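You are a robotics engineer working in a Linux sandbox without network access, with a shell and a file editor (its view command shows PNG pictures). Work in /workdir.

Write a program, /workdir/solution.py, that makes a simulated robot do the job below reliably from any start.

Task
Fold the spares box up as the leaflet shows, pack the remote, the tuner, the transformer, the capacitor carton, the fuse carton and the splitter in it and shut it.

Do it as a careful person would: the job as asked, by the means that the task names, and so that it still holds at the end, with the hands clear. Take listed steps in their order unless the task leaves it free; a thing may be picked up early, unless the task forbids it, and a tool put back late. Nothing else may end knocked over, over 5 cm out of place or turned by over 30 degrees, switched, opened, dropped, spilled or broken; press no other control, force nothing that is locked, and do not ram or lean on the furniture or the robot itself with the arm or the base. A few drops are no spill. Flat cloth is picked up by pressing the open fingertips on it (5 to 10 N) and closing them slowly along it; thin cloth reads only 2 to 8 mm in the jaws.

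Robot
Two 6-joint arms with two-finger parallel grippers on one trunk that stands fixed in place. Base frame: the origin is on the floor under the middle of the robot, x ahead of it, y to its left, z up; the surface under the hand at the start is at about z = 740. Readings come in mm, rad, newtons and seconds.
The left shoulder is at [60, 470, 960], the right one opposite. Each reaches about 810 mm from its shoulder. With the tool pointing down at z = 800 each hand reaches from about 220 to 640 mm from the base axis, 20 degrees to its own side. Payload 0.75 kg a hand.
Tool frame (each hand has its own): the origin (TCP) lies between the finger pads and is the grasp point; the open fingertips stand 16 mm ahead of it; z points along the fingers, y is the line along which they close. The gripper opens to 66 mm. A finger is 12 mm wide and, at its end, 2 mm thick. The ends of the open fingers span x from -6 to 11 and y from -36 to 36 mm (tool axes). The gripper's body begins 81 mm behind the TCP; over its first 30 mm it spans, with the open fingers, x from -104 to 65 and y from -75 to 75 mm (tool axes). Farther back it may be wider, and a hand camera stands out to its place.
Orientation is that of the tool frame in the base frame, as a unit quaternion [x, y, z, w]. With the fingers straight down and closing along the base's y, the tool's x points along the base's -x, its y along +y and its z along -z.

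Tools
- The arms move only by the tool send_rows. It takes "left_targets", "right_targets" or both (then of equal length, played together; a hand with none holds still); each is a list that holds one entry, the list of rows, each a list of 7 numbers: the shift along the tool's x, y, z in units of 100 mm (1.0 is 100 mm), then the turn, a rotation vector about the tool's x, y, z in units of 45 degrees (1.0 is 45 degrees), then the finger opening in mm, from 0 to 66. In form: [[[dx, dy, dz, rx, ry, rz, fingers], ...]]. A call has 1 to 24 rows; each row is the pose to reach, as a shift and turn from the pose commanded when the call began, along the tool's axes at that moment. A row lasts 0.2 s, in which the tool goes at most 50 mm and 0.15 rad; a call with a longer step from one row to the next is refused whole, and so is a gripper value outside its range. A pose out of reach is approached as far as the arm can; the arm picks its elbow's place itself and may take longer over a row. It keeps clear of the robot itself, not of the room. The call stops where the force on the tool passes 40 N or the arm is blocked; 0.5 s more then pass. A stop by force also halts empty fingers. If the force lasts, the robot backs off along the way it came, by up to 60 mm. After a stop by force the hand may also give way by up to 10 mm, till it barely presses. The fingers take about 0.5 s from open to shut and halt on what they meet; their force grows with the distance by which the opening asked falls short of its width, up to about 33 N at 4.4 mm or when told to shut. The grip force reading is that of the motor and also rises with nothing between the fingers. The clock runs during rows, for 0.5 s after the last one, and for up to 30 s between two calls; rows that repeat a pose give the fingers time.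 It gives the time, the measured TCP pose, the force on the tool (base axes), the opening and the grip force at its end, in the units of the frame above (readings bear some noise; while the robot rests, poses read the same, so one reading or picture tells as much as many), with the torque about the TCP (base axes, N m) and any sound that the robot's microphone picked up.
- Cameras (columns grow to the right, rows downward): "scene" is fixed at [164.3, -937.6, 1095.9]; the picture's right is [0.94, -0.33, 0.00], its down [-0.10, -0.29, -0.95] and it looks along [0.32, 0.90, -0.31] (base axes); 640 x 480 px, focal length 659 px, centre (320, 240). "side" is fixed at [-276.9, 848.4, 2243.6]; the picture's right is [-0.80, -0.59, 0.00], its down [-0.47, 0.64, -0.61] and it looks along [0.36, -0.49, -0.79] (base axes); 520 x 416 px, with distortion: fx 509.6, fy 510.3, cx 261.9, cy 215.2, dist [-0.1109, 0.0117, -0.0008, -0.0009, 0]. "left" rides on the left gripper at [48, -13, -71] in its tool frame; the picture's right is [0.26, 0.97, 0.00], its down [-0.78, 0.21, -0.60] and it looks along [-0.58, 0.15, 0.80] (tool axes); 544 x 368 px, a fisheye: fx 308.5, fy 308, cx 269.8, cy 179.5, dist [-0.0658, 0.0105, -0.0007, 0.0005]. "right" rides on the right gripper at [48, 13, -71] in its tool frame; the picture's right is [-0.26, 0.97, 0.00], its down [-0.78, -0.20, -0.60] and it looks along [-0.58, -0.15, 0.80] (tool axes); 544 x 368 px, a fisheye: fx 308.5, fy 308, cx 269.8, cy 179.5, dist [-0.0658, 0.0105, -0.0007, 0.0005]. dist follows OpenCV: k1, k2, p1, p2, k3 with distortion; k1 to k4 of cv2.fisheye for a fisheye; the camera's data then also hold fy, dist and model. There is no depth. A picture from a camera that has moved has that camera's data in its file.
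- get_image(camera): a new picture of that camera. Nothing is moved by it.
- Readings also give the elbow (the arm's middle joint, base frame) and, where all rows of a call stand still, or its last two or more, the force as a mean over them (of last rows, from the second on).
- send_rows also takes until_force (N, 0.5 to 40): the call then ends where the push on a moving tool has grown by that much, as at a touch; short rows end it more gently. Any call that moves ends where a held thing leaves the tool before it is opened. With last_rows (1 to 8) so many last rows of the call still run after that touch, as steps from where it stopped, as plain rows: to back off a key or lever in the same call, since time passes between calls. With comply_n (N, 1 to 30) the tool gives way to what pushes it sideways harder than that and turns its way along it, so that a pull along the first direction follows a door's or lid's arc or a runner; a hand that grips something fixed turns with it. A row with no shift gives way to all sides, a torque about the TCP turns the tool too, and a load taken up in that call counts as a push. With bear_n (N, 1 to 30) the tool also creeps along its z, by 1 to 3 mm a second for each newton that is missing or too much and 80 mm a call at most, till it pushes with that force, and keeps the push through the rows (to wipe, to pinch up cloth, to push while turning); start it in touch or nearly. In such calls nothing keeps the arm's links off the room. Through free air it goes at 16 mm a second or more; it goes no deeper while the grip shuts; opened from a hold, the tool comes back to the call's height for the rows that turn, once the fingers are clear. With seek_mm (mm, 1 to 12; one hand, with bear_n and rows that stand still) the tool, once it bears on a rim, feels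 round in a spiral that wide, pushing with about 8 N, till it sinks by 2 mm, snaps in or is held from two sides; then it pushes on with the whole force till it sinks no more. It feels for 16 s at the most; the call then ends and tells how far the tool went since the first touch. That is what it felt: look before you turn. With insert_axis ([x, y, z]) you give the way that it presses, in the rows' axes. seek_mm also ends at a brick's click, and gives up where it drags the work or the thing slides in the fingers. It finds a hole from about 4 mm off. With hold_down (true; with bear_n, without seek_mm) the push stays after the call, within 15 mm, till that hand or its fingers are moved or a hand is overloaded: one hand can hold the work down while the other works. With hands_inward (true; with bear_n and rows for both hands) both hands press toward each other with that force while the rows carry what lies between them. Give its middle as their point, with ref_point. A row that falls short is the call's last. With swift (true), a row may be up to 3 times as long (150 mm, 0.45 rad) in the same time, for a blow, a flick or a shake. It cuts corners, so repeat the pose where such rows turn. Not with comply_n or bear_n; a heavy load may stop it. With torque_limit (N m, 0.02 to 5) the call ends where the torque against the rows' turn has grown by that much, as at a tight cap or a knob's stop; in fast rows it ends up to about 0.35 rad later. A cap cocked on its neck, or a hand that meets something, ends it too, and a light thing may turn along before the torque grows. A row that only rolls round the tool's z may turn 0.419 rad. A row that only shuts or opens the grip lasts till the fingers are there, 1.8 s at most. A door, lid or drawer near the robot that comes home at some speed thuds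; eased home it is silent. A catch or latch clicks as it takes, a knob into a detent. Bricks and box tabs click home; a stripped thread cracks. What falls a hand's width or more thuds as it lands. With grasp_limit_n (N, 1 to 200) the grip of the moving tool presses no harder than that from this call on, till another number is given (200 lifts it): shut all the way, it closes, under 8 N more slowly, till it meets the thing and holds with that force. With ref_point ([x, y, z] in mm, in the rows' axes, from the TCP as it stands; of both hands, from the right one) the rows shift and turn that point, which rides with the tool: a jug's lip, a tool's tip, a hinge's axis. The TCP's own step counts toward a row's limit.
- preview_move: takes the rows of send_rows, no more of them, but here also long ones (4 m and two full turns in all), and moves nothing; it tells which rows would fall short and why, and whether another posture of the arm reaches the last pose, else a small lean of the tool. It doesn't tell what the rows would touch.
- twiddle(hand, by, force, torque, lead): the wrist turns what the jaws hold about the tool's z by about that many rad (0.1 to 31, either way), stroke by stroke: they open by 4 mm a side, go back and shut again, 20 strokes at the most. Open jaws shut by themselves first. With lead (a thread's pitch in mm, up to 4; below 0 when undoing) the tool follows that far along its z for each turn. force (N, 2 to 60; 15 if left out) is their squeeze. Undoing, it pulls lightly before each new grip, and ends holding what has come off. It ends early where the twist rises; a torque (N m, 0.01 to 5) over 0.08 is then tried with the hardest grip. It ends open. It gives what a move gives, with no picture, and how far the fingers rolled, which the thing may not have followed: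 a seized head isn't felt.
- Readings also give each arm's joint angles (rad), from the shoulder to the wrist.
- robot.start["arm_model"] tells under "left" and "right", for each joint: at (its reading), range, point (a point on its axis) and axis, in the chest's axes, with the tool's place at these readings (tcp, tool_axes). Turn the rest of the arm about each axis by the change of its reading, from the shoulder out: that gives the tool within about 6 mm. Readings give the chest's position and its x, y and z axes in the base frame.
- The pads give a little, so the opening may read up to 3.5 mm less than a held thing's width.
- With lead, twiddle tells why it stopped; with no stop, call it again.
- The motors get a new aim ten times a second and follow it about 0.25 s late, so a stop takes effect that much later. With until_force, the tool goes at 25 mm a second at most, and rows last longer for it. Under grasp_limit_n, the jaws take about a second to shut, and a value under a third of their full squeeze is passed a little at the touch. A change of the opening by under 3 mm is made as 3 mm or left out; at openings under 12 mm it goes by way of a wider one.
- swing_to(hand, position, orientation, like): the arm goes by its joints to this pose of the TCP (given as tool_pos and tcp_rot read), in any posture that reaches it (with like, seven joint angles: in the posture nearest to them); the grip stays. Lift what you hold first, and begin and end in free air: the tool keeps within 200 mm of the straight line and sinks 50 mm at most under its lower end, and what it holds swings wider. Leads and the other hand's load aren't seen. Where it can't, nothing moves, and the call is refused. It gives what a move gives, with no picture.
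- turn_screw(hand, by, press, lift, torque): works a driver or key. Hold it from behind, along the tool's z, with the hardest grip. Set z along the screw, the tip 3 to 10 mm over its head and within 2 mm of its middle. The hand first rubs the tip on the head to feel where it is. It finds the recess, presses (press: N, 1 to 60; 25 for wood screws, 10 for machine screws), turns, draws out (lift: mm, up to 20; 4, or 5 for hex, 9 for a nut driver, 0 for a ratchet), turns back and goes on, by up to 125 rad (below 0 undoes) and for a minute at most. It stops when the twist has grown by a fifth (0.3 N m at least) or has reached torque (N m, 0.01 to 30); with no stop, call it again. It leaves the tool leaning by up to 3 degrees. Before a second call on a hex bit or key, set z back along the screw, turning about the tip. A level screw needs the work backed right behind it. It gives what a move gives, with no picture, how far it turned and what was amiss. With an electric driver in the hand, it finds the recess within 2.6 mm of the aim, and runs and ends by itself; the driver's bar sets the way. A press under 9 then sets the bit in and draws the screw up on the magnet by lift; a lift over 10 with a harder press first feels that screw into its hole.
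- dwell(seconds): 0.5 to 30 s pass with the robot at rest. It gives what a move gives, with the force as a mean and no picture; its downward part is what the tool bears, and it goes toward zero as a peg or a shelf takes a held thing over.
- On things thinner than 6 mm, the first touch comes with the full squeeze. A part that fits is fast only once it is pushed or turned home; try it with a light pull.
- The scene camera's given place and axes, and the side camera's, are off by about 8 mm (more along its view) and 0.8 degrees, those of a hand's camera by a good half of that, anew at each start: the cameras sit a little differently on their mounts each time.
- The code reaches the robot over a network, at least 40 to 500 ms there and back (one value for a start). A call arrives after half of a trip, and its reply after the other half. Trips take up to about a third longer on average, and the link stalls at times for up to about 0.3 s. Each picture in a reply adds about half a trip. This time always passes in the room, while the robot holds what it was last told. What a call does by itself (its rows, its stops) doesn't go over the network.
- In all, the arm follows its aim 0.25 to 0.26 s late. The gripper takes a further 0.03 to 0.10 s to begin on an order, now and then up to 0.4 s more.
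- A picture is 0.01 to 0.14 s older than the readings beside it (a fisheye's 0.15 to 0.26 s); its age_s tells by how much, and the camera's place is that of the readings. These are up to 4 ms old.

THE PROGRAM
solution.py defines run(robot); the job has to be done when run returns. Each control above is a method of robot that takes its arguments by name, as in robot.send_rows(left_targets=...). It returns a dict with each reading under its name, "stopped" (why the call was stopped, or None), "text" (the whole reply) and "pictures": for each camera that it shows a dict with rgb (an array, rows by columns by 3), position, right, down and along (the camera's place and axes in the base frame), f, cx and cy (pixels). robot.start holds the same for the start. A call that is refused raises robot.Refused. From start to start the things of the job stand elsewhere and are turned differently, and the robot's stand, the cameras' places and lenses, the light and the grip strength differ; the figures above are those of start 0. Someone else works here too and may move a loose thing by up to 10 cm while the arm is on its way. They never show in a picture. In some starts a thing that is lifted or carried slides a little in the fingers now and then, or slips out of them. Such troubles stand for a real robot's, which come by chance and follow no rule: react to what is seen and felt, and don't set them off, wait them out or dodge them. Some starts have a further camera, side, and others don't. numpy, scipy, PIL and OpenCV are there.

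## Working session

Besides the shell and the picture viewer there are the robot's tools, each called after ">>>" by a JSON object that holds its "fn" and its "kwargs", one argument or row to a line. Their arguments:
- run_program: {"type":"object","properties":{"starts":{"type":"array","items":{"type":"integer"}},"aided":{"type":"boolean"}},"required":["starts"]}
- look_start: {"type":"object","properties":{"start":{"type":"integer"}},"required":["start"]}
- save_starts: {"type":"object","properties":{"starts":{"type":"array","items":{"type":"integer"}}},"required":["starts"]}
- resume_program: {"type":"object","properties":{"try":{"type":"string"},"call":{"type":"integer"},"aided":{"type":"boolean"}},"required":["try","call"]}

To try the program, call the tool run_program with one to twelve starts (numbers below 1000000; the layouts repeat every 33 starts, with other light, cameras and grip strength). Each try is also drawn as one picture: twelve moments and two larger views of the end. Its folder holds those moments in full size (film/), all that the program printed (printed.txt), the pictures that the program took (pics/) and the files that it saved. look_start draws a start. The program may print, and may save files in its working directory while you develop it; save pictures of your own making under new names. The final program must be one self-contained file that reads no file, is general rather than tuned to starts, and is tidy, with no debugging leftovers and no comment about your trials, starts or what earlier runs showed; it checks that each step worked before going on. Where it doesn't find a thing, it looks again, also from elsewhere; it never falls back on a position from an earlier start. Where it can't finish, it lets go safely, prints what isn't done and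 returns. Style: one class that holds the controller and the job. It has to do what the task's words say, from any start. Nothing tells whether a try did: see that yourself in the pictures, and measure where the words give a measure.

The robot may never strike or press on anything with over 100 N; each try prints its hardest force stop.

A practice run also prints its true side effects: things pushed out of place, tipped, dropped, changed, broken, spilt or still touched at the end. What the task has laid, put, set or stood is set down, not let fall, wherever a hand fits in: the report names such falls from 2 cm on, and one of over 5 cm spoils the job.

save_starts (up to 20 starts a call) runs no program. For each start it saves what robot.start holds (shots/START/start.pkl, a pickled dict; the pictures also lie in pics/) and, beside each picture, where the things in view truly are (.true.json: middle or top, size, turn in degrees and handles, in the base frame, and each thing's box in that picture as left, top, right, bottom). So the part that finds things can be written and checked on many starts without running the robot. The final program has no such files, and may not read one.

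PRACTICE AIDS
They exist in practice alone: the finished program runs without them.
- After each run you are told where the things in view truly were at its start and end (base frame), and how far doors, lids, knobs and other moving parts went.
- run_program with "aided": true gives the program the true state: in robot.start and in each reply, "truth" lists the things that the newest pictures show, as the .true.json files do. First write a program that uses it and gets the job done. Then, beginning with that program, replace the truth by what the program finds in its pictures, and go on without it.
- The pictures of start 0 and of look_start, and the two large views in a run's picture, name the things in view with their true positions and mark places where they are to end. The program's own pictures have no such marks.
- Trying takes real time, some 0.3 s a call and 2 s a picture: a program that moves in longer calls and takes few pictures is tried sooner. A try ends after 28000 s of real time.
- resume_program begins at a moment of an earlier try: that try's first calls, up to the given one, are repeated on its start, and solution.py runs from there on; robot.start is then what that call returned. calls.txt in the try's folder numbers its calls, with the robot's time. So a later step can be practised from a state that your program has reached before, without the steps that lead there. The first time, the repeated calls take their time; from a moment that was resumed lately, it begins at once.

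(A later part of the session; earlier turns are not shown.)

View /workdir/v/m0.png

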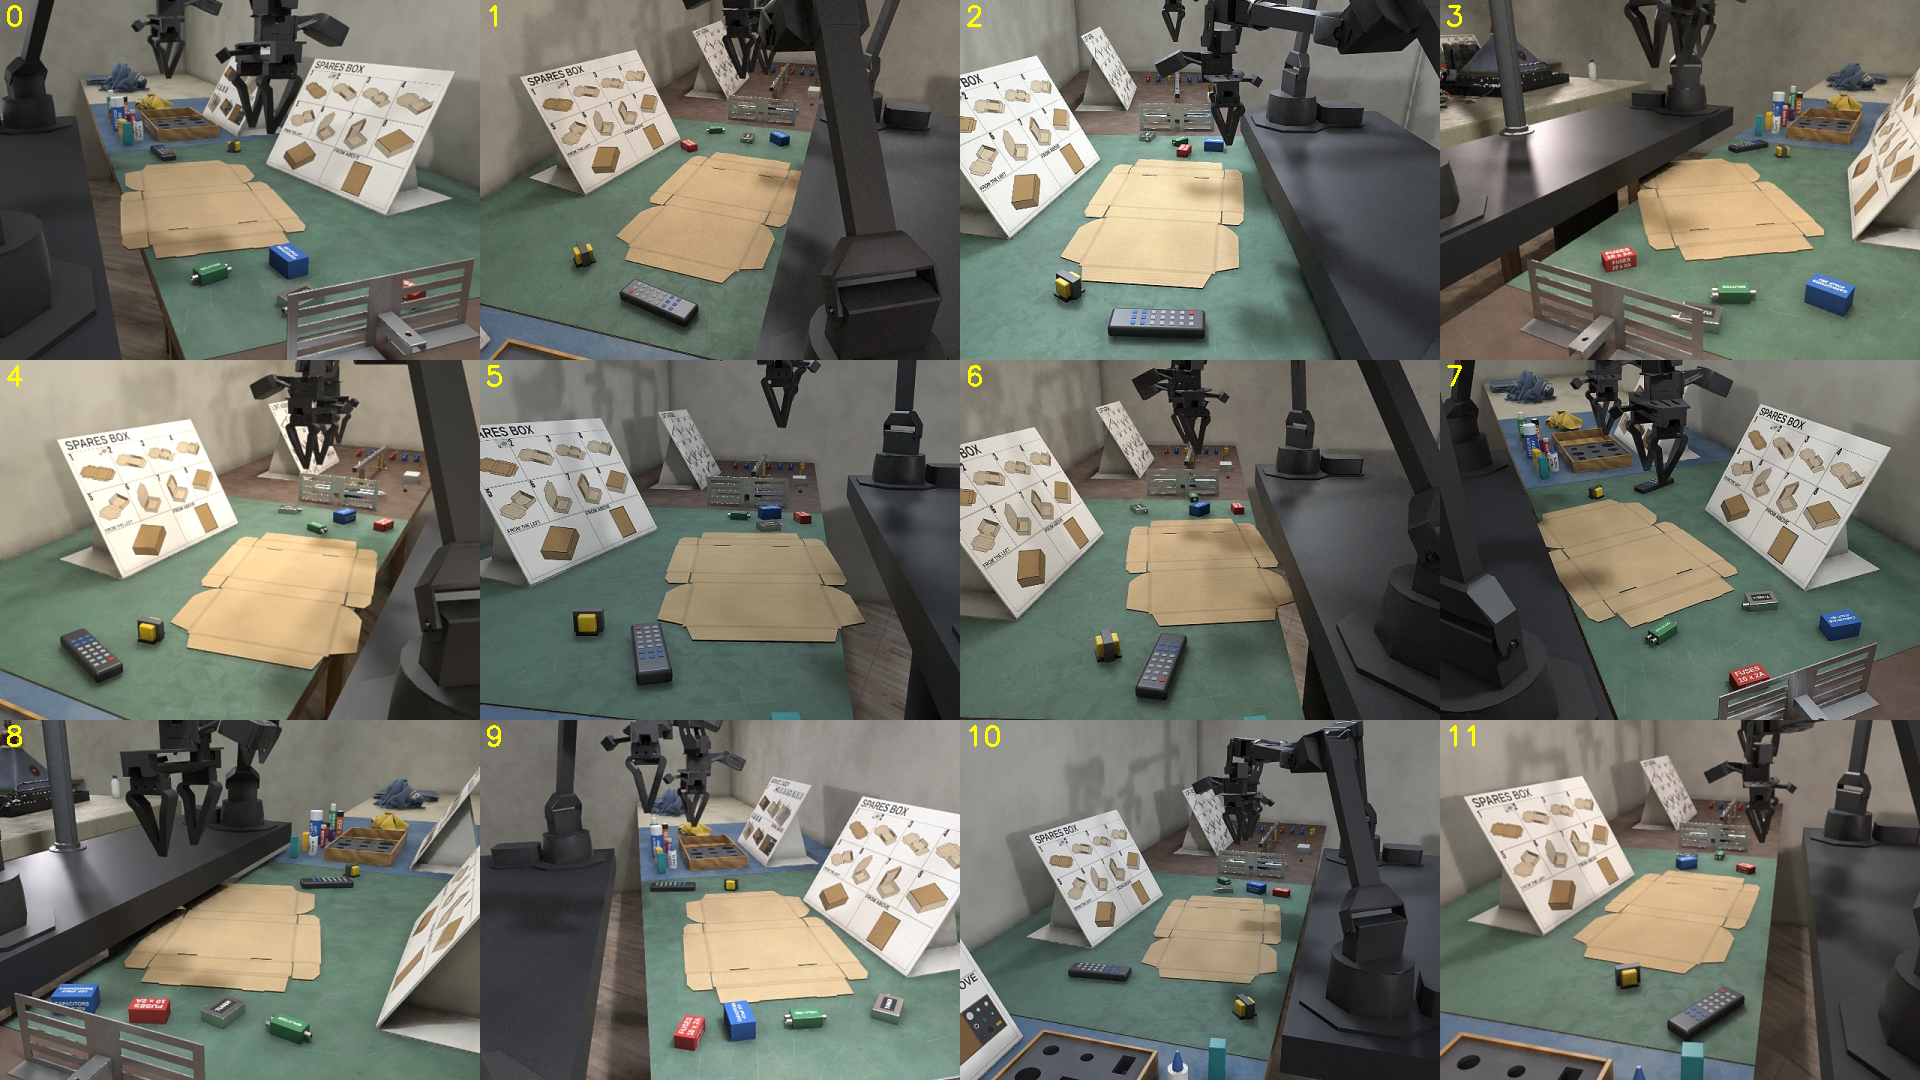

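View /workdir/v/s.png

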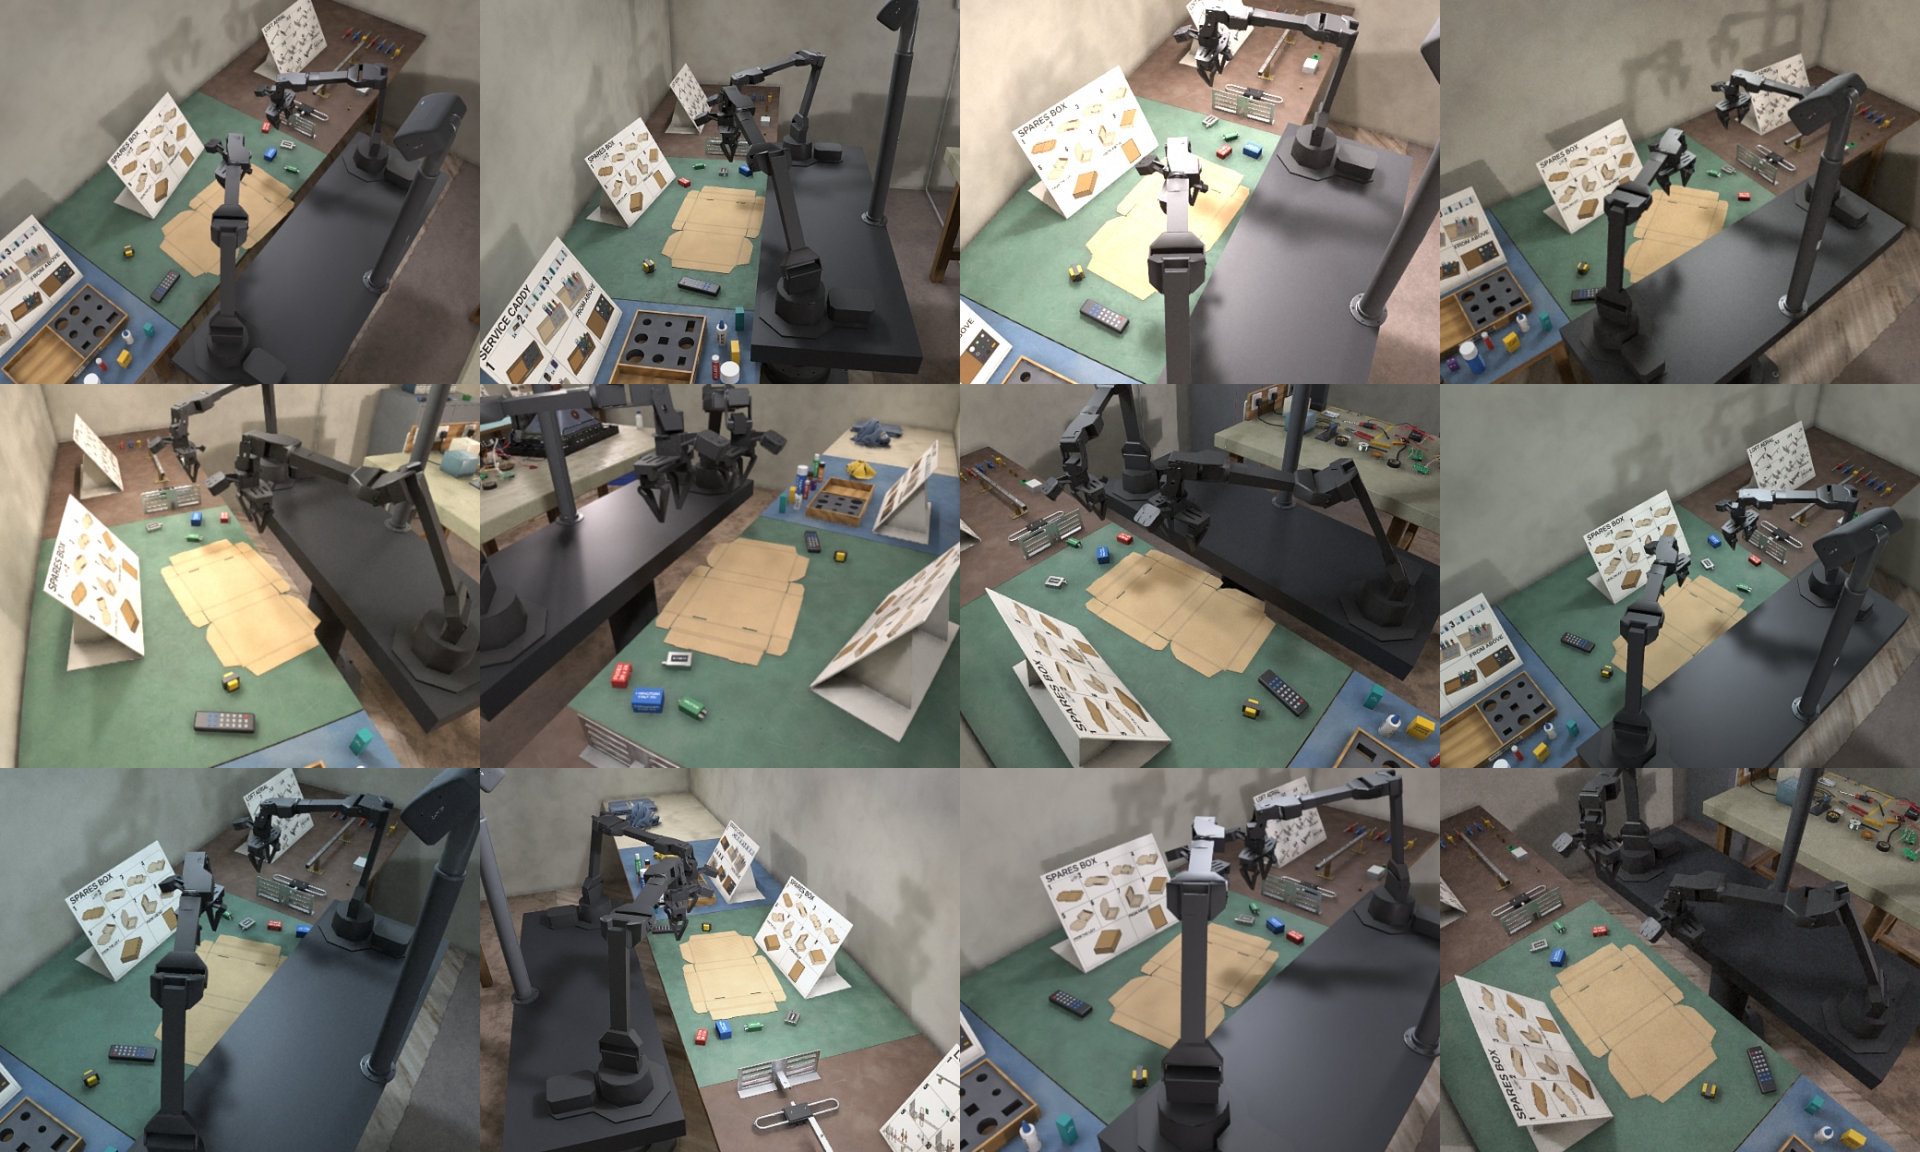

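```bash
cd /workdir; cat > parts.py <<'E'
import json,glob,numpy as np
from collections import defaultdict
P=defaultdict(list)
for s in range(33):
    d={}
    for f in glob.glob(f'shots/{s}/pics/*.true.json'):
        for t in json.load(open(f))['things']: d[t['name']]=t
    b=d['spares box']; a=np.radians(b['yaw']); c=np.array(b['centre']); c[2]=740
    R=np.array([[np.cos(a),np.sin(a),0],[-np.sin(a),np.cos(a),0],[0,0,1]])
    for k,t in d.items():
        if 'pivot' in t and 'spares' in k:
            P[k].append(np.r_[R@(np.array(t['centre'])-c),R@(np.array(t['pivot'])-c),R@np.array(t['axis']),R@(np.array(t.get('handles',[[np.nan]*3])[0])-c),t['shut_open'],t['now']])
        elif 'centre' in t:
            P[k].append(np.r_[R@(np.array(t['centre'])-c),t.get('size',[0,0,0]),(t.get('yaw',0)-b['yaw'])])
np.set_printoptions(precision=1,suppress=True,linewidth=200)
for k,v in sorted(P.items()):
    v=np.array(v)
    print(k,len(v),v.mean(0))
    if len(v[0])==7: print('     min',v.min(0),'max',v.max(0))
E
python3 parts.py
```

```text
capacitor carton 33 [   3.8 -296.    15.    55.    36.    30.    21.4]
     min [-175.5 -413.6   15.    55.    36.    30.  -187. ] max [ 258.8 -155.6   15.    55.    36.    30.   177. ]
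fuse carton 33 [ -20.1 -279.2   11.    50.    30.    22.    -8.8]
     min [-215.5 -422.7   11.    50.    30.    22.  -176. ] max [ 243.5 -172.7   11.    50.    30.    22.   168. ]
reflector screen 9 [  47.  -473.3   45.    62.   240.    90.   -90.3]
     min [-251.  -527.5   45.    62.   240.    90.  -126. ] max [ 179.5 -393.8   45.    62.   240.    90.   -72. ]
remote 33 [ 43.6 427.8   9.   42.  130.   18.   -9.7]
     min [-221.8  290.4    9.    42.   130.    18.  -169. ] max [431.2 528.    9.   42.  130.   18.  152. ]
spares box 33 [  0.   0.   1. 233. 183.   3.   0.]
     min [  0.   0.   1. 233. 183.   3.   0.] max [  0.   0.   1. 233. 183.   3.   0.]
spares box back wall 33 [ -0.  115.7   1.    0.   91.6   1.    1.    0.    0.    nan   nan   nan  90.    0.    0. ]
spares box front wall 19 [   0.  -115.7    1.     0.   -91.6    1.    -1.    -0.     0.     nan    nan    nan   90.     0.     0. ]
spares box inner wall 22 [   0.  -170.     1.     0.1 -146.3    1.    -1.     0.     0.    -0.  -185.6    1.    90.     0.     0. ]
spares box left back ear 30 [-140.4  115.1    1.  -141.3   88.1    1.     1.     0.     0.  -130.8  135.6    1.    90.     0.     0. ]
spares box left front ear 16 [-140.4 -117.6    1.  -141.1  -88.4    1.    -1.    -0.     0.  -130.7 -140.3    1.    90.     0.     0. ]
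spares box left lid wing 20 [-130.7  229.4    1.  -112.2  226.2    1.    -0.     1.     0.  -144.1  240.2    1.    90.     0.     0. ]
spares box left side 18 [-140.5    0.     1.  -116.4    0.     1.    -0.     1.     0.     nan    nan    nan   90.     0.     0. ]
spares box lid 31 [ -0.  226.3   1.    0.1 139.6   1.    1.    0.    0.    nan   nan   nan  90.    0.    0. ]
spares box lid flap 11 [ -0.5 332.4   1.   -0.5 312.5   1.    1.   -0.    0.   -0.4 344.6   1.   90.    0.    0. ]
spares box right back ear 11 [140.4 115.2   1.  141.2  88.4   1.    1.    0.    0.  135.9 135.8   1.   90.    0.    0. ]
spares box right front ear 7 [ 140.4 -117.5    1.   140.9  -88.3    1.    -1.     0.     0.   136.  -140.2    1.    90.     0.     0. ]
spares box right lid wing 11 [130.  229.8   1.  111.4 226.6   1.    0.   -1.    0.  143.3 240.7   1.   90.    0.    0. ]
spares box right side 4 [140.7  -0.    1.  116.5   0.3   1.    0.   -1.    0.    nan   nan   nan  90.    0.    0. ]
spares box wall top 22 [  -0.2 -143.1    1.    -0.  -139.7    1.    -1.     0.     0.     nan    nan    nan   90.     0.     0. ]
splitter 33 [   7.9 -300.9   10.    61.    26.    20.    -2.1]
     min [-230.8 -422.8   10.    61.    26.    20.  -191. ] max [ 199.5 -164.7   10.    61.    26.    20.   179. ]
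transformer 33 [116.5 409.   16.   40.   36.   32.  -17. ]
     min [-161.3  320.6   16.    40.    36.    32.  -183. ] max [318.6 515.5  16.   40.   36.   32.  148. ]
tuner 33 [  62.4 -285.4    8.    63.    38.    17.   -42.5]
     min [-203.6 -397.8    8.    63.    38.    17.  -203. ] max [ 264.4 -121.2    8.    63.    38.    17.   161. ]
```

>>> {"fn": "look_start", "kwargs": {
  "start": 9
}}

```text
time_s: 0.0
left_tool_pos: [377.1, 178.8, 985.4]
left_tcp_rot: [0.002, 1.0, 0.008, -0.008]
left_wrist_force: [0.7, -0.1, -0.1]
left_ft_torque: [0.03, 0.03, 0.01]
left_opening: 66.0
left_finger_force: 0.0
left_joint angles: [0.742, 0.276, 0.0, 1.454, 0.0, 1.435, 0.738]
left_elbow: [161.9, 375.9, 1232.9]
right_tool_pos: [268.0, -106.5, 1057.8]
right_tcp_rot: [-0.002, 1.0, -0.01, -0.006]
right_wrist_force: [0.2, 0.4, 0.2]
right_ft_torque: [-0.02, 0.02, 0.01]
right_opening: 66.0
right_finger_force: 0.0
right_joint angles: [1.051, 0.222, 0.0, 1.29, 0.002, 1.653, 1.045]
right_elbow: [121.8, -362.1, 1239.9]
chest position: [-0.0, -0.1, 959.9]
chest axes: [[1.0, -0.0002, 0.0], [0.0002, 1.0, 0.0], [0.0, 0.0, 1.0]]
pictures: runs/003_start9/pics/000_scene.png, runs/003_start9/pics/000_right.png, runs/003_start9/pics/000_left.png, runs/003_start9/pics/000_side.png
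```

```bash
cd /workdir; cat > solution.py <<'E'
import numpy as np, pickle, time, os, sys
from scipy.spatial.transform import Rotation as Ro
def run(robot):
    print(os.getcwd(), [a for a in dir(robot) if not a.startswith('_')])
    s=robot.start
    print(s.keys()); print([t['name'] for t in s.get('truth',[])] if isinstance(s.get('truth'),list) else s.get('truth'))
    t=time.time()
    r=robot.send_rows(left_targets=[[[0,0,-0.3,0,0,0,66],[0,0,-0.6,0,0.15,0,66],[0,0,-0.6,0,0.3,0,66],[0,0,-0.6,0,0.45,0,66],[0,0,-0.6,0,0.6,0,66]]])
    print(time.time()-t, r.keys(), r['text'], list(r['pictures'].keys()))
    t=time.time()
    r=robot.get_image(camera='left')
    print(time.time()-t, r.keys(), r['text'], list(r['pictures'].keys()))
    t=time.time()
    r=robot.dwell(seconds=1)
    print(time.time()-t, r.keys(), r['text'])
    t=time.time()
    r=robot.preview_move(left_targets=[[[0,0,0,0,0,0,66],[-4,0,0,0,0,0,66]]])
    print(time.time()-t, r.keys(), r['text'])
    t=time.time()
    r=robot.send_rows(right_targets=[[[0,0,0,0,0,0,0]]])
    print(time.time()-t, r.keys(), r['text'])
    r=robot.get_image(camera='right')
    r=robot.get_image(camera='scene')
    print(r.get('truth'))
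E
```

```text
(no output)
```

>>> {"fn": "run_program", "kwargs": {
  "starts": [0],
  "aided": true
}}

```text
start 0: the program ran to its end; ended at 7 s after 7 calls; force stops 0; side effects: none; picture: runs/004_start0/film.png
truly, at the start (base frame, mm): spares box middle [394.0, -49.0, 741.0], turned -6.0 degrees; remote middle [394.0, 402.0, 749.0], turned -175.0 degrees; spares box inside top [394.0, -47.0, 743.0], turned -6.0 degrees; tuner middle [415.0, -426.0, 748.0], turned -163.0 degrees; transformer middle [597.0, 379.0, 756.0], turned -124.0 degrees; capacitor carton middle [445.0, -330.0, 755.0], turned 98.0 degrees; fuse carton middle [555.0, -458.0, 751.0], turned -68.0 degrees; splitter middle [327.0, -318.0, 750.0], turned 14.0 degrees; spares box inner wall middle [376.0, -218.0, 741.0], turned to 0.0 degrees (shut 90.0, open 0.0); spares box wall top middle [379.0, -191.0, 741.0], turned to -0.0 degrees (shut 90.0, open 0.0); spares box back wall middle [406.0, 66.0, 741.0], turned to -0.0 degrees (shut 90.0, open 0.0); spares box left back ear middle [266.0, 80.0, 741.0], turned to 0.0 degrees (shut 90.0, open 0.0); spares box front wall middle [382.0, -164.0, 741.0], turned to -0.0 degrees (shut 90.0, open 0.0); reflector screen middle [470.0, -563.0, 785.0], turned -90.0 degrees; spares box left side middle [254.0, -34.0, 741.0], turned to 0.0 degrees (shut 90.0, open 0.0); spares box right front ear middle [522.0, -180.0, 741.0], turned to -0.0 degrees (shut 90.0, open 0.0)
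truly, at the end (base frame, mm): spares box middle [394.0, -49.0, 741.0], turned -6.0 degrees; remote middle [394.0, 402.0, 749.0], turned -175.0 degrees; spares box inside top [394.0, -47.0, 743.0], turned -6.0 degrees; tuner middle [415.0, -426.0, 748.0], turned -163.0 degrees; transformer middle [597.0, 379.0, 756.0], turned -124.0 degrees; capacitor carton middle [445.0, -330.0, 755.0], turned 98.0 degrees; fuse carton middle [555.0, -458.0, 751.0], turned -68.0 degrees; splitter middle [327.0, -318.0, 750.0], turned 14.0 degrees; spares box inner wall middle [376.0, -218.0, 741.0], turned to 0.0 degrees (shut 90.0, open 0.0); spares box wall top middle [379.0, -191.0, 741.0], turned to -0.0 degrees (shut 90.0, open 0.0); spares box front wall middle [382.0, -164.0, 741.0], turned to -0.0 degrees (shut 90.0, open 0.0); reflector screen middle [470.0, -563.0, 785.0], turned -90.0 degrees; spares box right front ear middle [522.0, -180.0, 741.0], turned to -0.0 degrees (shut 90.0, open 0.0); spares box back wall middle [406.0, 66.0, 741.0], turned to -0.0 degrees (shut 90.0, open 0.0); spares box left front ear middle [242.0, -151.0, 741.0], turned to -0.0 degrees (shut 90.0, open 0.0); spares box left back ear middle [266.0, 80.0, 741.0], turned to 0.0 degrees (shut 90.0, open 0.0)
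truly, parts that move: spares box inner wall turns from 90 (shut) to 0 (open) degrees: 0 at the start, 0 to 0 on the way, 0 at the end; spares box wall top turns from 90 (shut) to 0 (open) degrees: -0 at the start, -0 to -0 on the way, -0 at the end; spares box back wall turns from 90 (shut) to 0 (open) degrees: -0 at the start, -0 to -0 on the way, -0 at the end; spares box left back ear turns from 90 (shut) to 0 (open) degrees: 0 at the start, 0 to 0 on the way, 0 at the end; spares box front wall turns from 90 (shut) to 0 (open) degrees: -0 at the start, -0 to -0 on the way, -0 at the end; spares box left side turns from 90 (shut) to 0 (open) degrees: 0 at the start, 0 to 0 on the way, 0 at the end; spares box right front ear turns from 90 (shut) to 0 (open) degrees: -0 at the start, -0 to -0 on the way, -0 at the end; spares box left front ear turns from 90 (shut) to 0 (open) degrees: -0 at the start, -0 to -0 on the way, -0 at the end
402.0, 749.0], 'size': [42.0, 130.0, 18.0], 'yaw': -175.0, 'tilt': 0, 'foot_top_z': [740.0, 758.0]}, {'name': 'spares box inside', 'top': [394.0, -47.0, 743.0], 'size': [206.0, 146.0], 'yaw': -6.0}, {'name': 'tuner', 'centre': [415.0, -426.0, 748.0], 'size': [63.0, 38.0, 17.0], 'yaw': -163.0, 'tilt': 0, 'foot_top_z': [740.0, 757.0]}, {'name': 'transformer', 'centre': [597.0, 379.0, 756.0], 'size': [40.0, 36.0, 32.0], 'yaw': -124.0, 'tilt': 0, 'foot_top_z': [740.0, 772.0]}, {'name': 'capacitor carton', 'centre': [445.0, -330.0, 755.0], 'size': [55.0, 36.0, 30.0], 'yaw': 98.0, 'tilt': 0, 'foot_top_z': [740.0, 770.0]}, {'name': 'fuse carton', 'centre': [555.0, -458.0, 751.0], 'size': [50.0, 30.0, 22.0], 'yaw': -68.0, 'tilt': 0, 'foot_top_z': [740.0, 762.0]}, {'name': 'splitter', 'centre': [327.0, -318.0, 750.0], 'size': [61.0, 26.0, 20.0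], 'yaw': 14.0, 'tilt': 0, 'foot_top_z': [740.0, 760.0]}, {'name': 'spares box inner wall', 'centre': [376.0, -218.0, 741.0], 'handles': [[375.0, -234.0, 741.0]], 'moves': 'turns', 'axis': [-0.99, 0.1, 0.0], 'pivot': [379.0, -194.0, 741.0], 'now': 0.0, 'shut_open': [90.0, 0.0]}, {'name': 'spares box wall top', 'centre': [379.0, -191.0, 741.0], 'moves': 'turns', 'axis': [-0.99, 0.1, 0.0], 'pivot': [380.0, -188.0, 741.0], 'now': -0.0, 'shut_open': [90.0, 0.0]}, {'name': 'spares box front wall', 'centre': [382.0, -164.0, 741.0], 'moves': 'turns', 'axis': [-0.99, 0.1, 0.0], 'pivot': [384.0, -140.0, 741.0], 'now': -0.0, 'shut_open': [90.0, 0.0]}, {'name': 'reflector screen', 'centre': [470.0, -563.0, 785.0], 'size': [62.0, 240.0, 90.0], 'yaw': -90.0, 'tilt': 0, 'foot_top_z': [740.0, 830.0]}, {'name': 'spares box right front ear', 'centre': [522.0, -180.0, 741.0], 'handles': [[515.0, -202.0, 741.0]], 'moves': 'turns', 'axis': [-0.99, 0.1, 0.0], 'pivot': [525.0, -151.0, 741.0], 'now': -0.0, 'shut_open': [90.0, 0.0]}, {'name': 'spares box back wall', 'centre': [406.0, 66.0, 741.0], 'moves': 'turns', 'axis': [0.99, -0.1, 0.0], 'pivot': [403.0, 42.0, 741.0], 'now': -0.0, 'shut_open': [90.0, 0.0]}, {'name': 'spares box left front ear', 'centre': [242.0, -151.0, 741.0], 'handles': [[249.0, -175.0, 741.0]], 'moves': 'turns', 'axis': [-0.99, 0.1, 0.0], 'pivot': [244.0, -122.0, 741.0], 'now': -0.0, 'shut_open': [90.0, 0.0]}, {'name': 'spares box left back ear', 'centre': [266.0, 80.0, 741.0], 'handles': [[278.0, 100.0, 741.0]], 'moves': 'turns', 'axis': [0.99, -0.1, 0.0], 'pivot': [262.0, 53.0, 741.0], 'now': 0.0, 'shut_open': [90.0, 0.0]}]
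```

```bash
cd /workdir; ls -R runs/004_start0 | head -50; cut -c1-900 runs/004_start0/printed.txt; cat runs/004_start0/calls.txt
```

```text
runs/004_start0:
calls.txt
film
film.png
pics
printed.txt
solution.py

runs/004_start0/film:
00_0s.png
01_0s.png
02_6s.png
03_6s.png
04_6s.png
05_6s.png
06_7s.png
07_7s.png
08_7s.png
09_7s.png
10_7s.png
11_7s.png

runs/004_start0/pics:
000_left.json
000_left.png
000_right.json
000_right.png
000_scene.json
000_scene.png
000_side.json
000_side.png
002_left.json
002_left.png
007_right.json
007_right.png
008_scene.json
008_scene.png
/workdir/runs/004_start0 ['Refused', 'start']
dict_keys(['stopped', 'text', 'time_s', 'left_tool_pos', 'left_tcp_rot', 'left_wrist_force', 'left_ft_torque', 'left_opening', 'left_finger_force', 'left_joint angles', 'left_elbow', 'right_tool_pos', 'right_tcp_rot', 'right_wrist_force', 'right_ft_torque', 'right_opening', 'right_finger_force', 'right_joint angles', 'right_elbow', 'chest position', 'chest axes', 'truth', 'pictures', 'arm_model'])
['spares box', 'remote', 'spares box inside', 'tuner', 'transformer', 'capacitor carton', 'fuse carton', 'splitter', 'spares box inner wall', 'spares box wall top', 'spares box back wall', 'spares box left back ear', 'spares box front wall', 'reflector screen', 'spares box left side', 'spares box right front ear']
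1.5400900840759277 dict_keys(['stopped', 'text', 'time_s', 'left_tool_pos', 'left_tcp_rot', 'left_wrist_force', 'left_ft_torque', 'left_opening', 'left_finger_force', 'left_joint angles', 'left_elbow', 'left hand out of reach, approached as far as the arm can', 'right_tool_pos', 'right_tcp_rot', 'right_wrist_force', 'right_ft_torque', 'right_opening', 'right_finger_force', 'right_joint angles', 'right_elbow', "left joints allow a turn about the tool's z of", 'chest position', 'chest axes', 'truth', 'pictures']) time_s: 1.2
left_tool_pos: [348.0, 53.2, 1066.5]
left_tcp_rot: [0.007, 0.999, 0.014, -0.052]
left_wrist_force: [-0.8, 2.5, 0.0]
left_ft_torque: [-0.02, -0.01, -0.06]
left_opening: 65.9
left_finger_force: 0.0
left_joint angles: [0.939, 0.836, 0.0, 0.218, 0.082, 2.171, 0.969]
left_elbow: [215.0, 258.1, 1116.9]
left hand out of reach, approached as far as the arm can: row 2 (row 2: joint 5 at its end (1 is at the shoulder); short by 8.0 mm and 0.035 rad)
right_tool_pos: [402.2, -325.3, 973.3]
right_tcp_rot: [-0.002, 1.0, -0.001, -0.008]
right_wrist_force: [0.8, 0.5, -0.2]
right_ft_torque: [-0.06, 0.05, -0.04]
right_opening: 65.9
right_finger_force: 0.1
right_joint angles: [0.398, 0.089, 0.0, 1.754, 0.003, 1.314, 0.393]
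right_elbow: [139.0, -437.1, 1253.8]
left joints allow a turn about the tool's z of: [4.014, -2.094]
chest position: [0.1, -0.0, 959.9]
chest axes: [[1.0, 0.0, 0.0], [0.0, 1.0, 0.0], [0.0, 0.0, 1.0]] []
2.2510318756103516 dict_keys(['stopped', 'text', 'taken', 'truth', 'pictures']) taken ['left']
2.5451555252075195 dict_keys(['stopped', 'text', 'time_s', 'left_tool_pos', 'left_tcp_rot', 'left_wrist_force', 'left_mean force', 'left_ft_torque', 'left_opening', 'left_finger_force', 'left_joint angles', 'left_elbow', 'right_tool_pos', 'right_tcp_rot', 'right_wrist_force', 'right_mean force', 'right_ft_torque', 'right_opening', 'right_finger_force', 'right_joint angles', 'right_elbow', 'chest position', 'chest axes', 'truth', 'pictures']) time_s: 3.7
left_tool_pos: [348.8, 52.2, 1068.6]
left_tcp_rot: [0.006, 0.999, 0.009, -0.049]
left_wrist_force: [-0.3, -0.1, 0.7]
left_mean force: [-0.3, -0.03, 0.06]
left_ft_torque: [0.01, 0.03, -0.04]
left_opening: 65.9
left_finger_force: 0.2
left_joint angles: [0.939, 0.84, 0.0, 0.202, 0.084, 2.171, 0.969]
left_elbow: [214.9, 257.9, 1116.1]
right_tool_pos: [402.1, -325.3, 973.3]
right_tcp_rot: [-0.002, 1.0, -0.001, -0.008]
right_wrist_force: [0.9, 0.3, 0.4]
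right_mean force: [0.59, 0.22, 0.25]
right_ft_torque: [-0.01, 0.02, 0.02]
right_opening: 65.9
right_finger_force: 0.1
right_joint angles: [0.398, 0.087, 0.0, 1.756, 0.003, 1.314, 0.393]
right_elbow: [139.0, -437.1, 1253.8]
chest position: [0.1, -0.0, 959.9]
chest axes: [[1.0, 0.0, 0.0], [0.0, 1.0, 0.0], [0.0, 0.0, 1.0]]
0.67128586769104 dict_keys(['stopped', 'text', 'left hand would fall short', 'truth', 'pictures']) left hand would fall short: row 2 (row 2: joint 5 at its end (1 is at the shoulder); short by 397.0 mm and 0.0 rad; no clear posture reaches the last pose from here)
1.7261362075805664 dict_keys(['stopped', 'text', 'time_s', 'left_tool_pos', 'left_tcp_rot', 'left_wrist_force', 'left_mean force', 'left_ft_torque', 'left_opening', 'left_finger_force', 'left_joint angles', 'left_elbow', 'right_tool_pos', 'right_tcp_rot', 'right_wrist_force', 'right_mean force', 'right_ft_torque', 'right_opening', 'right_finger_force', 'right_joint angles', 'right_elbow', "right joints allow a turn about the tool's z of", 'chest position', 'chest axes', 'truth', 'pictures']) time_s: 5.7
left_tool_pos: [348.8, 52.3, 1068.4]
left_tcp_rot: [0.006, 0.999, 0.009, -0.05]
left_wrist_force: [-0.2, -0.3, 1.2]
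left_mean force: [-0.15, -0.08, 0.13]
left_ft_torque: [0.04, 0.02, -0.07]
left_opening: 65.9
left_finger_force: 0.1
left_joint angles: [0.939, 0.84, 0.0, 0.202, 0.084, 2.171, 0.969]
left_elbow: [214.9, 257.9, 1116.1]
right_tool_pos: [401.8, -325.4, 973.2]
right_tcp_rot: [-0.002, 1.0, -0.002, -0.009]
right_wrist_force: [-0.5, 0.5, -0.6]
right_mean force: [0.28, 0.03, -0.16]
right_ft_torque: [0.0, -0.04, -0.01]
right_opening: 0.0
right_finger_force: 25.9
right_joint angles: [0.398, 0.087, 0.0, 1.756, 0.003, 1.316, 0.393]
right_elbow: [139.0, -437.1, 1253.8]
right joints allow a turn about the tool's z of: [2.618, -3.316]
chest position: [0.1, -0.0, 959.9]
chest axes: [[1.0, 0.0, 0.0], [0.0, 1.0, 0.0], [0.0, 0.0, 1.0]]
[{'name': 'spares box', 'centre': [394.0, -49.0, 741.0], 'size': [233.0, 183.0, 3.0], 'yaw': -6.0, 'tilt': 0, 'foot_top_z': [740.0, 743.0]}, {'name': 'remote', 'centre': [394.0, 402.0, 749.0], 'size': [42.0, 130.0, 18.0], 'yaw': -175.0, 'tilt': 0, 'foot_top_z': [740.0, 758.0]}, {'name': 'spares box inside', 'top': [394.0, -47.0, 743.0], 'size': [206.0, 146.0], 'yaw': -6.0}, {'name': 'tuner', 'centre': [415.0, -426.0, 748.0], 'size': [63.0, 38.0, 17.0], 'yaw': -163.0, 'tilt': 0, 'foot_top_z': [740.0, 757.0]}, {'name': 'transformer', 'centre': [597.0, 379.0, 756.0], 'size': [40.0, 36.0, 32.0], 'yaw': -124.0, 'tilt': 0, 'foot_top_z': [740.0, 772.0]}, {'name': 'capacitor carton', 'centre': [445.0, -330.0, 755.0], 'size': [55.0, 36.0, 30.0], 'yaw': 98.0, 'tilt': 0, 'foot_top_z': [740.0, 770.0]}, {'name': 'fuse carton', 'centre': [555.0, -458.0, 751.0], 'size': [50.0, 30.0, 22.0], 'yaw': -68.0
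1 1.2 s send_rows
2 1.7 s get_image
3 3.7 s dwell
4 4.2 s preview_move
5 5.7 s send_rows
6 6.2 s get_image
7 6.7 s get_image
```

```bash
cd /workdir; cat > kin.py <<'E'
import numpy as np
from scipy.spatial.transform import Rotation as Ro
L1=np.hypot(300,60); A1=np.arctan2(60,300); L2=300.0; L3=199.6
SG={'left':-1.0,'right':1.0}
LO=np.array([-3.054,-1.815,0.035,-3.054,-1.8326,-3.054]); HI=np.array([3.054,1.2217,3.1067,3.054,2.199,3.054])
def Rz(a): c,s=np.cos(a),np.sin(a); return np.array([[c,-s,0],[s,c,0],[0,0,1.]])
def Ry(a): c,s=np.cos(a),np.sin(a); return np.array([[c,0,s],[0,1.,0],[-s,0,c]])
def Rx(a): c,s=np.cos(a),np.sin(a); return np.array([[1.,0,0],[0,c,-s],[0,s,c]])
def sh(h): return np.array([60.,-470*SG[h],960.])
def q6(q): return np.array([q[0],q[1],q[3],q[4],q[5],q[6]])
def fk(h,q,full=False):
    s=SG[h]; R=Rz(s*q[0]); e=sh(h)+R@Ry(q[1]+A1)@[0,0,L1]
    R=R@Ry(q[1]+q[2]); w=e+R@[0,0,L2]
    R=R@Rz(s*q[3])@Ry(q[4])@Rz(s*q[5]); p=w+R@[0,0,L3]
    return (p,R,e,w) if full else (p,R)
def ik(h,p,R):
    s=SG[h]; w=p-R[:,2]*L3-sh(h); az=np.arctan2(w[1],w[0]); r=np.hypot(w[0],w[1]); d=np.hypot(r,w[2])
    c=(d*d-L1*L1-L2*L2)/(2*L1*L2)
    if abs(c)>1: return None
    b=np.arccos(c); a=np.arctan2(r,w[2])-np.arctan2(L2*np.sin(b),L1+L2*np.cos(b))
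    q1=a-A1; q2=b+A1
    M=(Rz(az)@Ry(q1+q2)).T@R
    q4=np.arccos(np.clip(M[2,2],-1,1)); q3=np.arctan2(M[1,2],M[0,2]); q5=np.arctan2(M[2,1],-M[2,0])
    return np.array([s*az,q1,q2,s*q3,q4,s*q5])
if __name__=='__main__':
    import pickle
    np.set_printoptions(precision=3,suppress=True,linewidth=200)
    for n in range(0,33,4):
        s=pickle.load(open(f'shots/{n}/start.pkl','rb'))
        for h in SG:
            q=q6(s[h+'_joint angles']); p,R=fk(h,q); Rm=Ro.from_quat(s[h+'_tcp_rot']).as_matrix()
            c=s['pictures'][h]; C=np.c_[c['right'],c['down'],c['along']]
            print(n,h,p-s[h+'_tool_pos'],Ro.from_matrix(R.T@Rm).as_rotvec(),ik(h,p,R)-q,Rm.T@(c['position']-s[h+'_tool_pos']),Rm.T@c['along'],c['f'],c['cx'],c['cy'],c['rgb'].shape)
E
python3 kin.py
```

```text
0 left [ 0.639 -0.167 -0.385] [-0.001 -0.002  0.001] [0. 0. 0. 0. 0. 0.] [ 48.529 -12.351 -71.686] [-0.577  0.154  0.802] 308.5 269.8 179.5 (368, 544, 3)
0 right [ 0.446  0.122 -0.038] [-0.001 -0.001  0.   ] [-0. -0. -0.  0.  0. -0.] [ 47.705  12.41  -69.302] [-0.577 -0.153  0.802] 308.5 269.8 179.5 (368, 544, 3)
4 left [-0.18  -0.718  0.209] [-0.002 -0.001 -0.002] [ 0.  0. -0.  0.  0.  0.] [ 47.508 -12.653 -71.6  ] [-0.577  0.152  0.803] 308.5 269.8 179.5 (368, 544, 3)
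4 right [ 0.249  0.374 -0.188] [0.    0.    0.001] [-0.  0. -0. -0.  0. -0.] [ 50.016  13.586 -68.095] [-0.578 -0.153  0.801] 308.5 269.8 179.5 (368, 544, 3)
8 left [ 0.046 -0.647 -0.628] [-0.    -0.001 -0.001] [ 0. -0.  0.  0. -0.  0.] [ 47.538 -12.408 -71.515] [-0.577  0.153  0.802] 308.5 269.8 179.5 (368, 544, 3)
8 right [ 0.326  0.184 -0.182] [ 0.    -0.001  0.001] [-0. -0.  0. -0.  0. -0.] [ 48.577  12.796 -69.642] [-0.578 -0.153  0.802] 308.5 269.8 179.5 (368, 544, 3)
12 left [-0.245 -0.199 -0.005] [ 0.001 -0.002  0.001] [ 0. -0.  0. -0. -0.  0.] [ 48.539 -12.61  -71.709] [-0.576  0.156  0.802] 308.5 269.8 179.5 (368, 544, 3)
12 right [0.674 0.338 0.396] [ 0.    -0.     0.001] [-0. -0. -0. -0.  0.  0.] [ 47.853  12.176 -69.511] [-0.577 -0.152  0.803] 308.5 269.8 179.5 (368, 544, 3)
16 left [ 0.329 -0.856 -0.124] [-0.002 -0.001 -0.   ] [ 0. -0. -0. -0.  0.  0.] [ 47.642 -12.4   -71.914] [-0.577  0.151  0.803] 308.5 269.8 179.5 (368, 544, 3)
16 right [ 0.515 -0.149 -0.299] [-0.002  0.    -0.001] [0. 0. 0. 0. 0. 0.] [ 48.6    12.697 -69.165] [-0.578 -0.155  0.801] 308.5 269.8 179.5 (368, 544, 3)
20 left [ 0.176  0.087 -0.351] [ 0.001 -0.001  0.001] [-0. -0.  0. -0. -0. -0.] [ 48.828 -12.75  -71.789] [-0.578  0.151  0.802] 308.5 269.8 179.5 (368, 544, 3)
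20 right [0.197 0.249 0.239] [-0.001 -0.     0.002] [-0.  0. -0. -0.  0. -0.] [ 47.489  12.557 -69.404] [-0.578 -0.154  0.801] 308.5 269.8 179.5 (368, 544, 3)
24 left [-0.21  -0.525 -0.366] [-0.001 -0.     0.   ] [ 0.  0. -0. -0.  0.  0.] [ 47.502 -12.186 -71.469] [-0.575  0.154  0.803] 308.5 269.8 179.5 (368, 544, 3)
24 right [0.306 0.296 0.217] [0.001 0.001 0.001] [ 0.  0. -0.  0.  0.  0.] [ 48.265  12.7   -69.843] [-0.577 -0.151  0.803] 308.5 269.8 179.5 (368, 544, 3)
28 left [-0.146 -0.784 -0.031] [-0.001 -0.    -0.001] [ 0. -0.  0. -0. -0.  0.] [ 48.017 -13.455 -71.315] [-0.577  0.152  0.802] 308.5 269.8 179.5 (368, 544, 3)
28 right [ 0.381  0.207 -0.211] [ 0.001 -0.001  0.002] [-0.  0. -0. -0.  0. -0.] [ 48.201  13.18  -69.63 ] [-0.578 -0.152  0.802] 308.5 269.8 179.5 (368, 544, 3)
32 left [ 0.444 -0.029  0.265] [-0.001 -0.001 -0.001] [-0. -0.  0. -0. -0. -0.] [ 47.582 -12.846 -71.702] [-0.576  0.152  0.803] 308.5 269.8 179.5 (368, 544, 3)
32 right [ 0.489 -0.225 -0.067] [ 0.001 -0.001 -0.001] [ 0.  0.  0.  0. -0.  0.] [ 48.028  13.177 -69.327] [-0.577 -0.152  0.802] 308.5 269.8 179.5 (368, 544, 3)
```

```bash
cd /workdir; cat > dev.py <<'E'
import numpy as np, pickle, time, os, sys
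from scipy.spatial.transform import Rotation as Ro
from kin import *
np.set_printoptions(precision=1,suppress=True,linewidth=200)
def rv(R): return Ro.from_matrix(R).as_rotvec()
def mat(v): return Ro.from_rotvec(v).as_matrix()
def unit(v): v=np.asarray(v,float); return v/np.linalg.norm(v)
def tool(az,tilt=0,roll=0):
    """fingers lean by tilt toward azimuth az; roll 0: camera on the side opposite to az (degrees)"""
    return Rz(np.radians(az))@Ry(np.pi-np.radians(tilt))@Rz(np.radians(roll))
class Dev:
    def __init__(s,robot):
        s.r=robot; s.log=[('start',{},robot.start)]; s.f=open('log.txt','w'); s.take(robot.start)
        s.cmd={h:(s.p[h].copy(),s.R[h].copy()) for h in SG}; s.g={h:(66 if robot.start[h+'_opening']>64 else robot.start[h+'_opening']) for h in SG}
        s.truth={}
    def say(s,*a): print(*a,file=s.f,flush=True)
    def take(s,r):
        if 'left_tool_pos' in r:
            s.last=r
            s.q={h:q6(r[h+'_joint angles']) for h in SG}
            s.p={h:np.array(r[h+'_tool_pos']) for h in SG}; s.R={h:Ro.from_quat(r[h+'_tcp_rot']).as_matrix() for h in SG}
    def call(s,name,**kw):
        r=getattr(s.r,name)(**kw); s.take(r)
        s.log.append((name,kw,r)); return r
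    def save(s): pickle.dump(s.log,open('log.pkl','wb'))
    def pic(s,cam):
        r=s.call('get_image',camera=cam); r['pictures'][cam]['q']=s.q.copy()
        for t in r.get('truth',[]): s.truth[t['name']]=t
        s.say(len(s.log)-1,'pic',cam,s.angles(r)); return r['pictures'][cam]
    def angles(s,r):
        o=''
        for t in r.get('truth',[]):
            if 'now' in t and t['name'].startswith('spares'): o+=' %s=%.0f'%(''.join(w[0] if w!='wall' else 'W' for w in t['name'].split()[2:]),t['now'])
            if t['name']=='spares box': o+=' box=%s,%s,%s'%(t['centre'],t['yaw'],t['tilt'])
        return o
    def go(s,paths,v=30,w=0.14,hold=0,tag='',**kw):
        """paths: hand -> list of (p,R[,grip]); the same number of points for both hands"""
        n=len(next(iter(paths.values()))); rows={h:[] for h in paths}; cur={h:(*s.cmd[h],s.g[h]) for h in paths}
        for i in range(n):
            nx={}
            for h in paths:
                e=paths[h][i]; nx[h]=(cur[h][0] if e[0] is None else np.array(e[0],float),cur[h][1] if e[1] is None else e[1],e[2] if len(e)>2 else cur[h][2])
            k=max(1,int(np.ceil(max(max(np.linalg.norm(nx[h][0]-cur[h][0])/v,np.linalg.norm(rv(cur[h][1].T@nx[h][1]))/w) for h in paths)-1e-6)))
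            for h in paths:
                d=rv(cur[h][1].T@nx[h][1])
                for j in range(1,k+1): rows[h].append((cur[h][0]+(nx[h][0]-cur[h][0])*j/k,cur[h][1]@mat(d*j/k),nx[h][2]))
            cur=nx
        for h in paths: rows[h]+=[rows[h][-1]]*hold
        N=len(rows[h])
        for a in range(0,N,24):
            arg={}
            for h in paths:
                p0,R0=s.cmd[h]
                arg[h+'_targets']=[[[*map(float,R0.T@(p-p0)/100),*map(float,rv(R0.T@R)/(np.pi/4)),float(g)] for p,R,g in rows[h][a:a+24]]]
            r=s.call('send_rows',**arg,**kw)
            odd=[k+': '+str(r[k]) for k in r if k not in s.r.start and 'mean force' not in k and 'allow a turn' not in k]
            for h in paths:
                p,R,g=rows[h][a:a+24][-1]; s.g[h]=g
                s.cmd[h]=(p,R)
                s.say(len(s.log)-1,tag,h[0],'t=%.1f'%r['time_s'],'p',s.p[h],'err',s.p[h]-p,np.degrees(rv(s.R[h]@R.T)),'F',np.array(r[h+'_wrist_force']),'g',r[h+'_opening'],r['stopped'] or '',*odd)
                if r['stopped'] or any(k.startswith(h+' hand out') for k in r) or 'bear_n' in kw or 'comply_n' in kw: s.cmd[h]=(s.p[h].copy(),s.R[h].copy())
            if r['stopped']: break
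        return r
    def to(s,h,p=None,R=None,g=None,**kw): return s.go({h:[(p,R,s.g[h] if g is None else g)]},**kw)
E
cat > solution.py <<'E'
import sys; sys.path.insert(0,'/workdir')
from dev import *
def run(robot):
    d=Dev(robot)
    try: job(d)
    finally: d.save()
def job(d):
    d.go({'left':[([350,230,960],tool(-40,0))],'right':[([330,-200,960],tool(40,0))]},hold=2)
    d.pic('left'); d.pic('right')
    d.go({'left':[([350,270,900],tool(-60,10))],'right':[([400,-230,870],tool(70,0))]},hold=2)
    d.pic('left'); d.pic('right')
    d.go({'left':[([350,170,900],tool(-0,0))],'right':[([400,-130,870],tool(0,0))]},hold=2)
    d.pic('left'); d.pic('right')
    d.go({'left':[([450,200,850],tool(-30,0,-90))],'right':[([440,-160,850],tool(40,0,90))]},hold=2)
    d.pic('left'); d.pic('right')
    d.go({'left':[([480,160,900],tool(-35,25,-165))],'right':[([480,-160,900],tool(35,25,165))]},hold=2)
    d.pic('left'); d.pic('right');d.pic('scene')
    d.go({'left':[([450,200,850],tool(-30,0,-90))],'right':[([440,-160,850],tool(40,0,90))]},hold=2)
    d.go({'left':[([400,300,950],tool(-30,0,0))],'right':[([500,-60,930],tool(20,25,0))]},hold=2)
    d.pic('right')
    d.go({'left':[([400,140,900],tool(-90,30,0))],'right':[([400,-40,850],tool(60,0,0))]},hold=2)
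    d.pic('left'); d.pic('right');d.pic('scene')
    d.go({'left':[([400,300,950],tool(-30,0,0),0)],'right':[([400,-90,800],tool(40,0,0),0)]},hold=2)
    d.pic('right');d.pic('scene')
    d.to('right',[400,-90,775],hold=2)
    for z in range(770,734,-5): d.to('right',[400,-90,z],hold=1,tag='down')
    d.pic('right');d.pic('scene')
    d.to('right',[400,-90,790],hold=1)
    r=d.to('right',[400,-90,730],until_force=4,v=5,tag='until'); d.say(r['text'])
    d.to('right',hold=2)
    d.to('right',d.cmd['right'][0]+[0,0,30],hold=2)
    r=d.to('right',hold=10,bear_n=8,tag='bear'); d.say(r['text'])
    d.to('right',d.cmd['right'][0]+[0,0,30],hold=2)
E
python3 -c "
from dev import *
for h,p,R in [('left',[480,160,900],tool(-35,25,-165)),('right',[480,-160,900],tool(35,25,165)),('right',[440,-160,850],tool(40,0,90)),('left',[400,140,900],tool(-90,30,0)),('right',[500,-60,930],tool(20,25,0)),('right',[400,-40,850],tool(60,0,0))]:
    print(np.round(ik(h,np.array(p),R),2).tolist())
"
```

```text
[0.64, 0.39, 1.64, -0.02, 0.67, 2.92]
[0.64, 0.39, 1.64, -0.02, 0.67, 2.92]
[0.68, 0.59, 1.41, 0.0, 1.14, 1.56]
[0.6, 0.32, 1.78, 0.6, 0.82, -1.34]
[0.81, 0.65, 1.09, -0.22, 1.01, 0.55]
[0.9, 0.8, 1.02, 0.0, 1.32, -0.15]
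```

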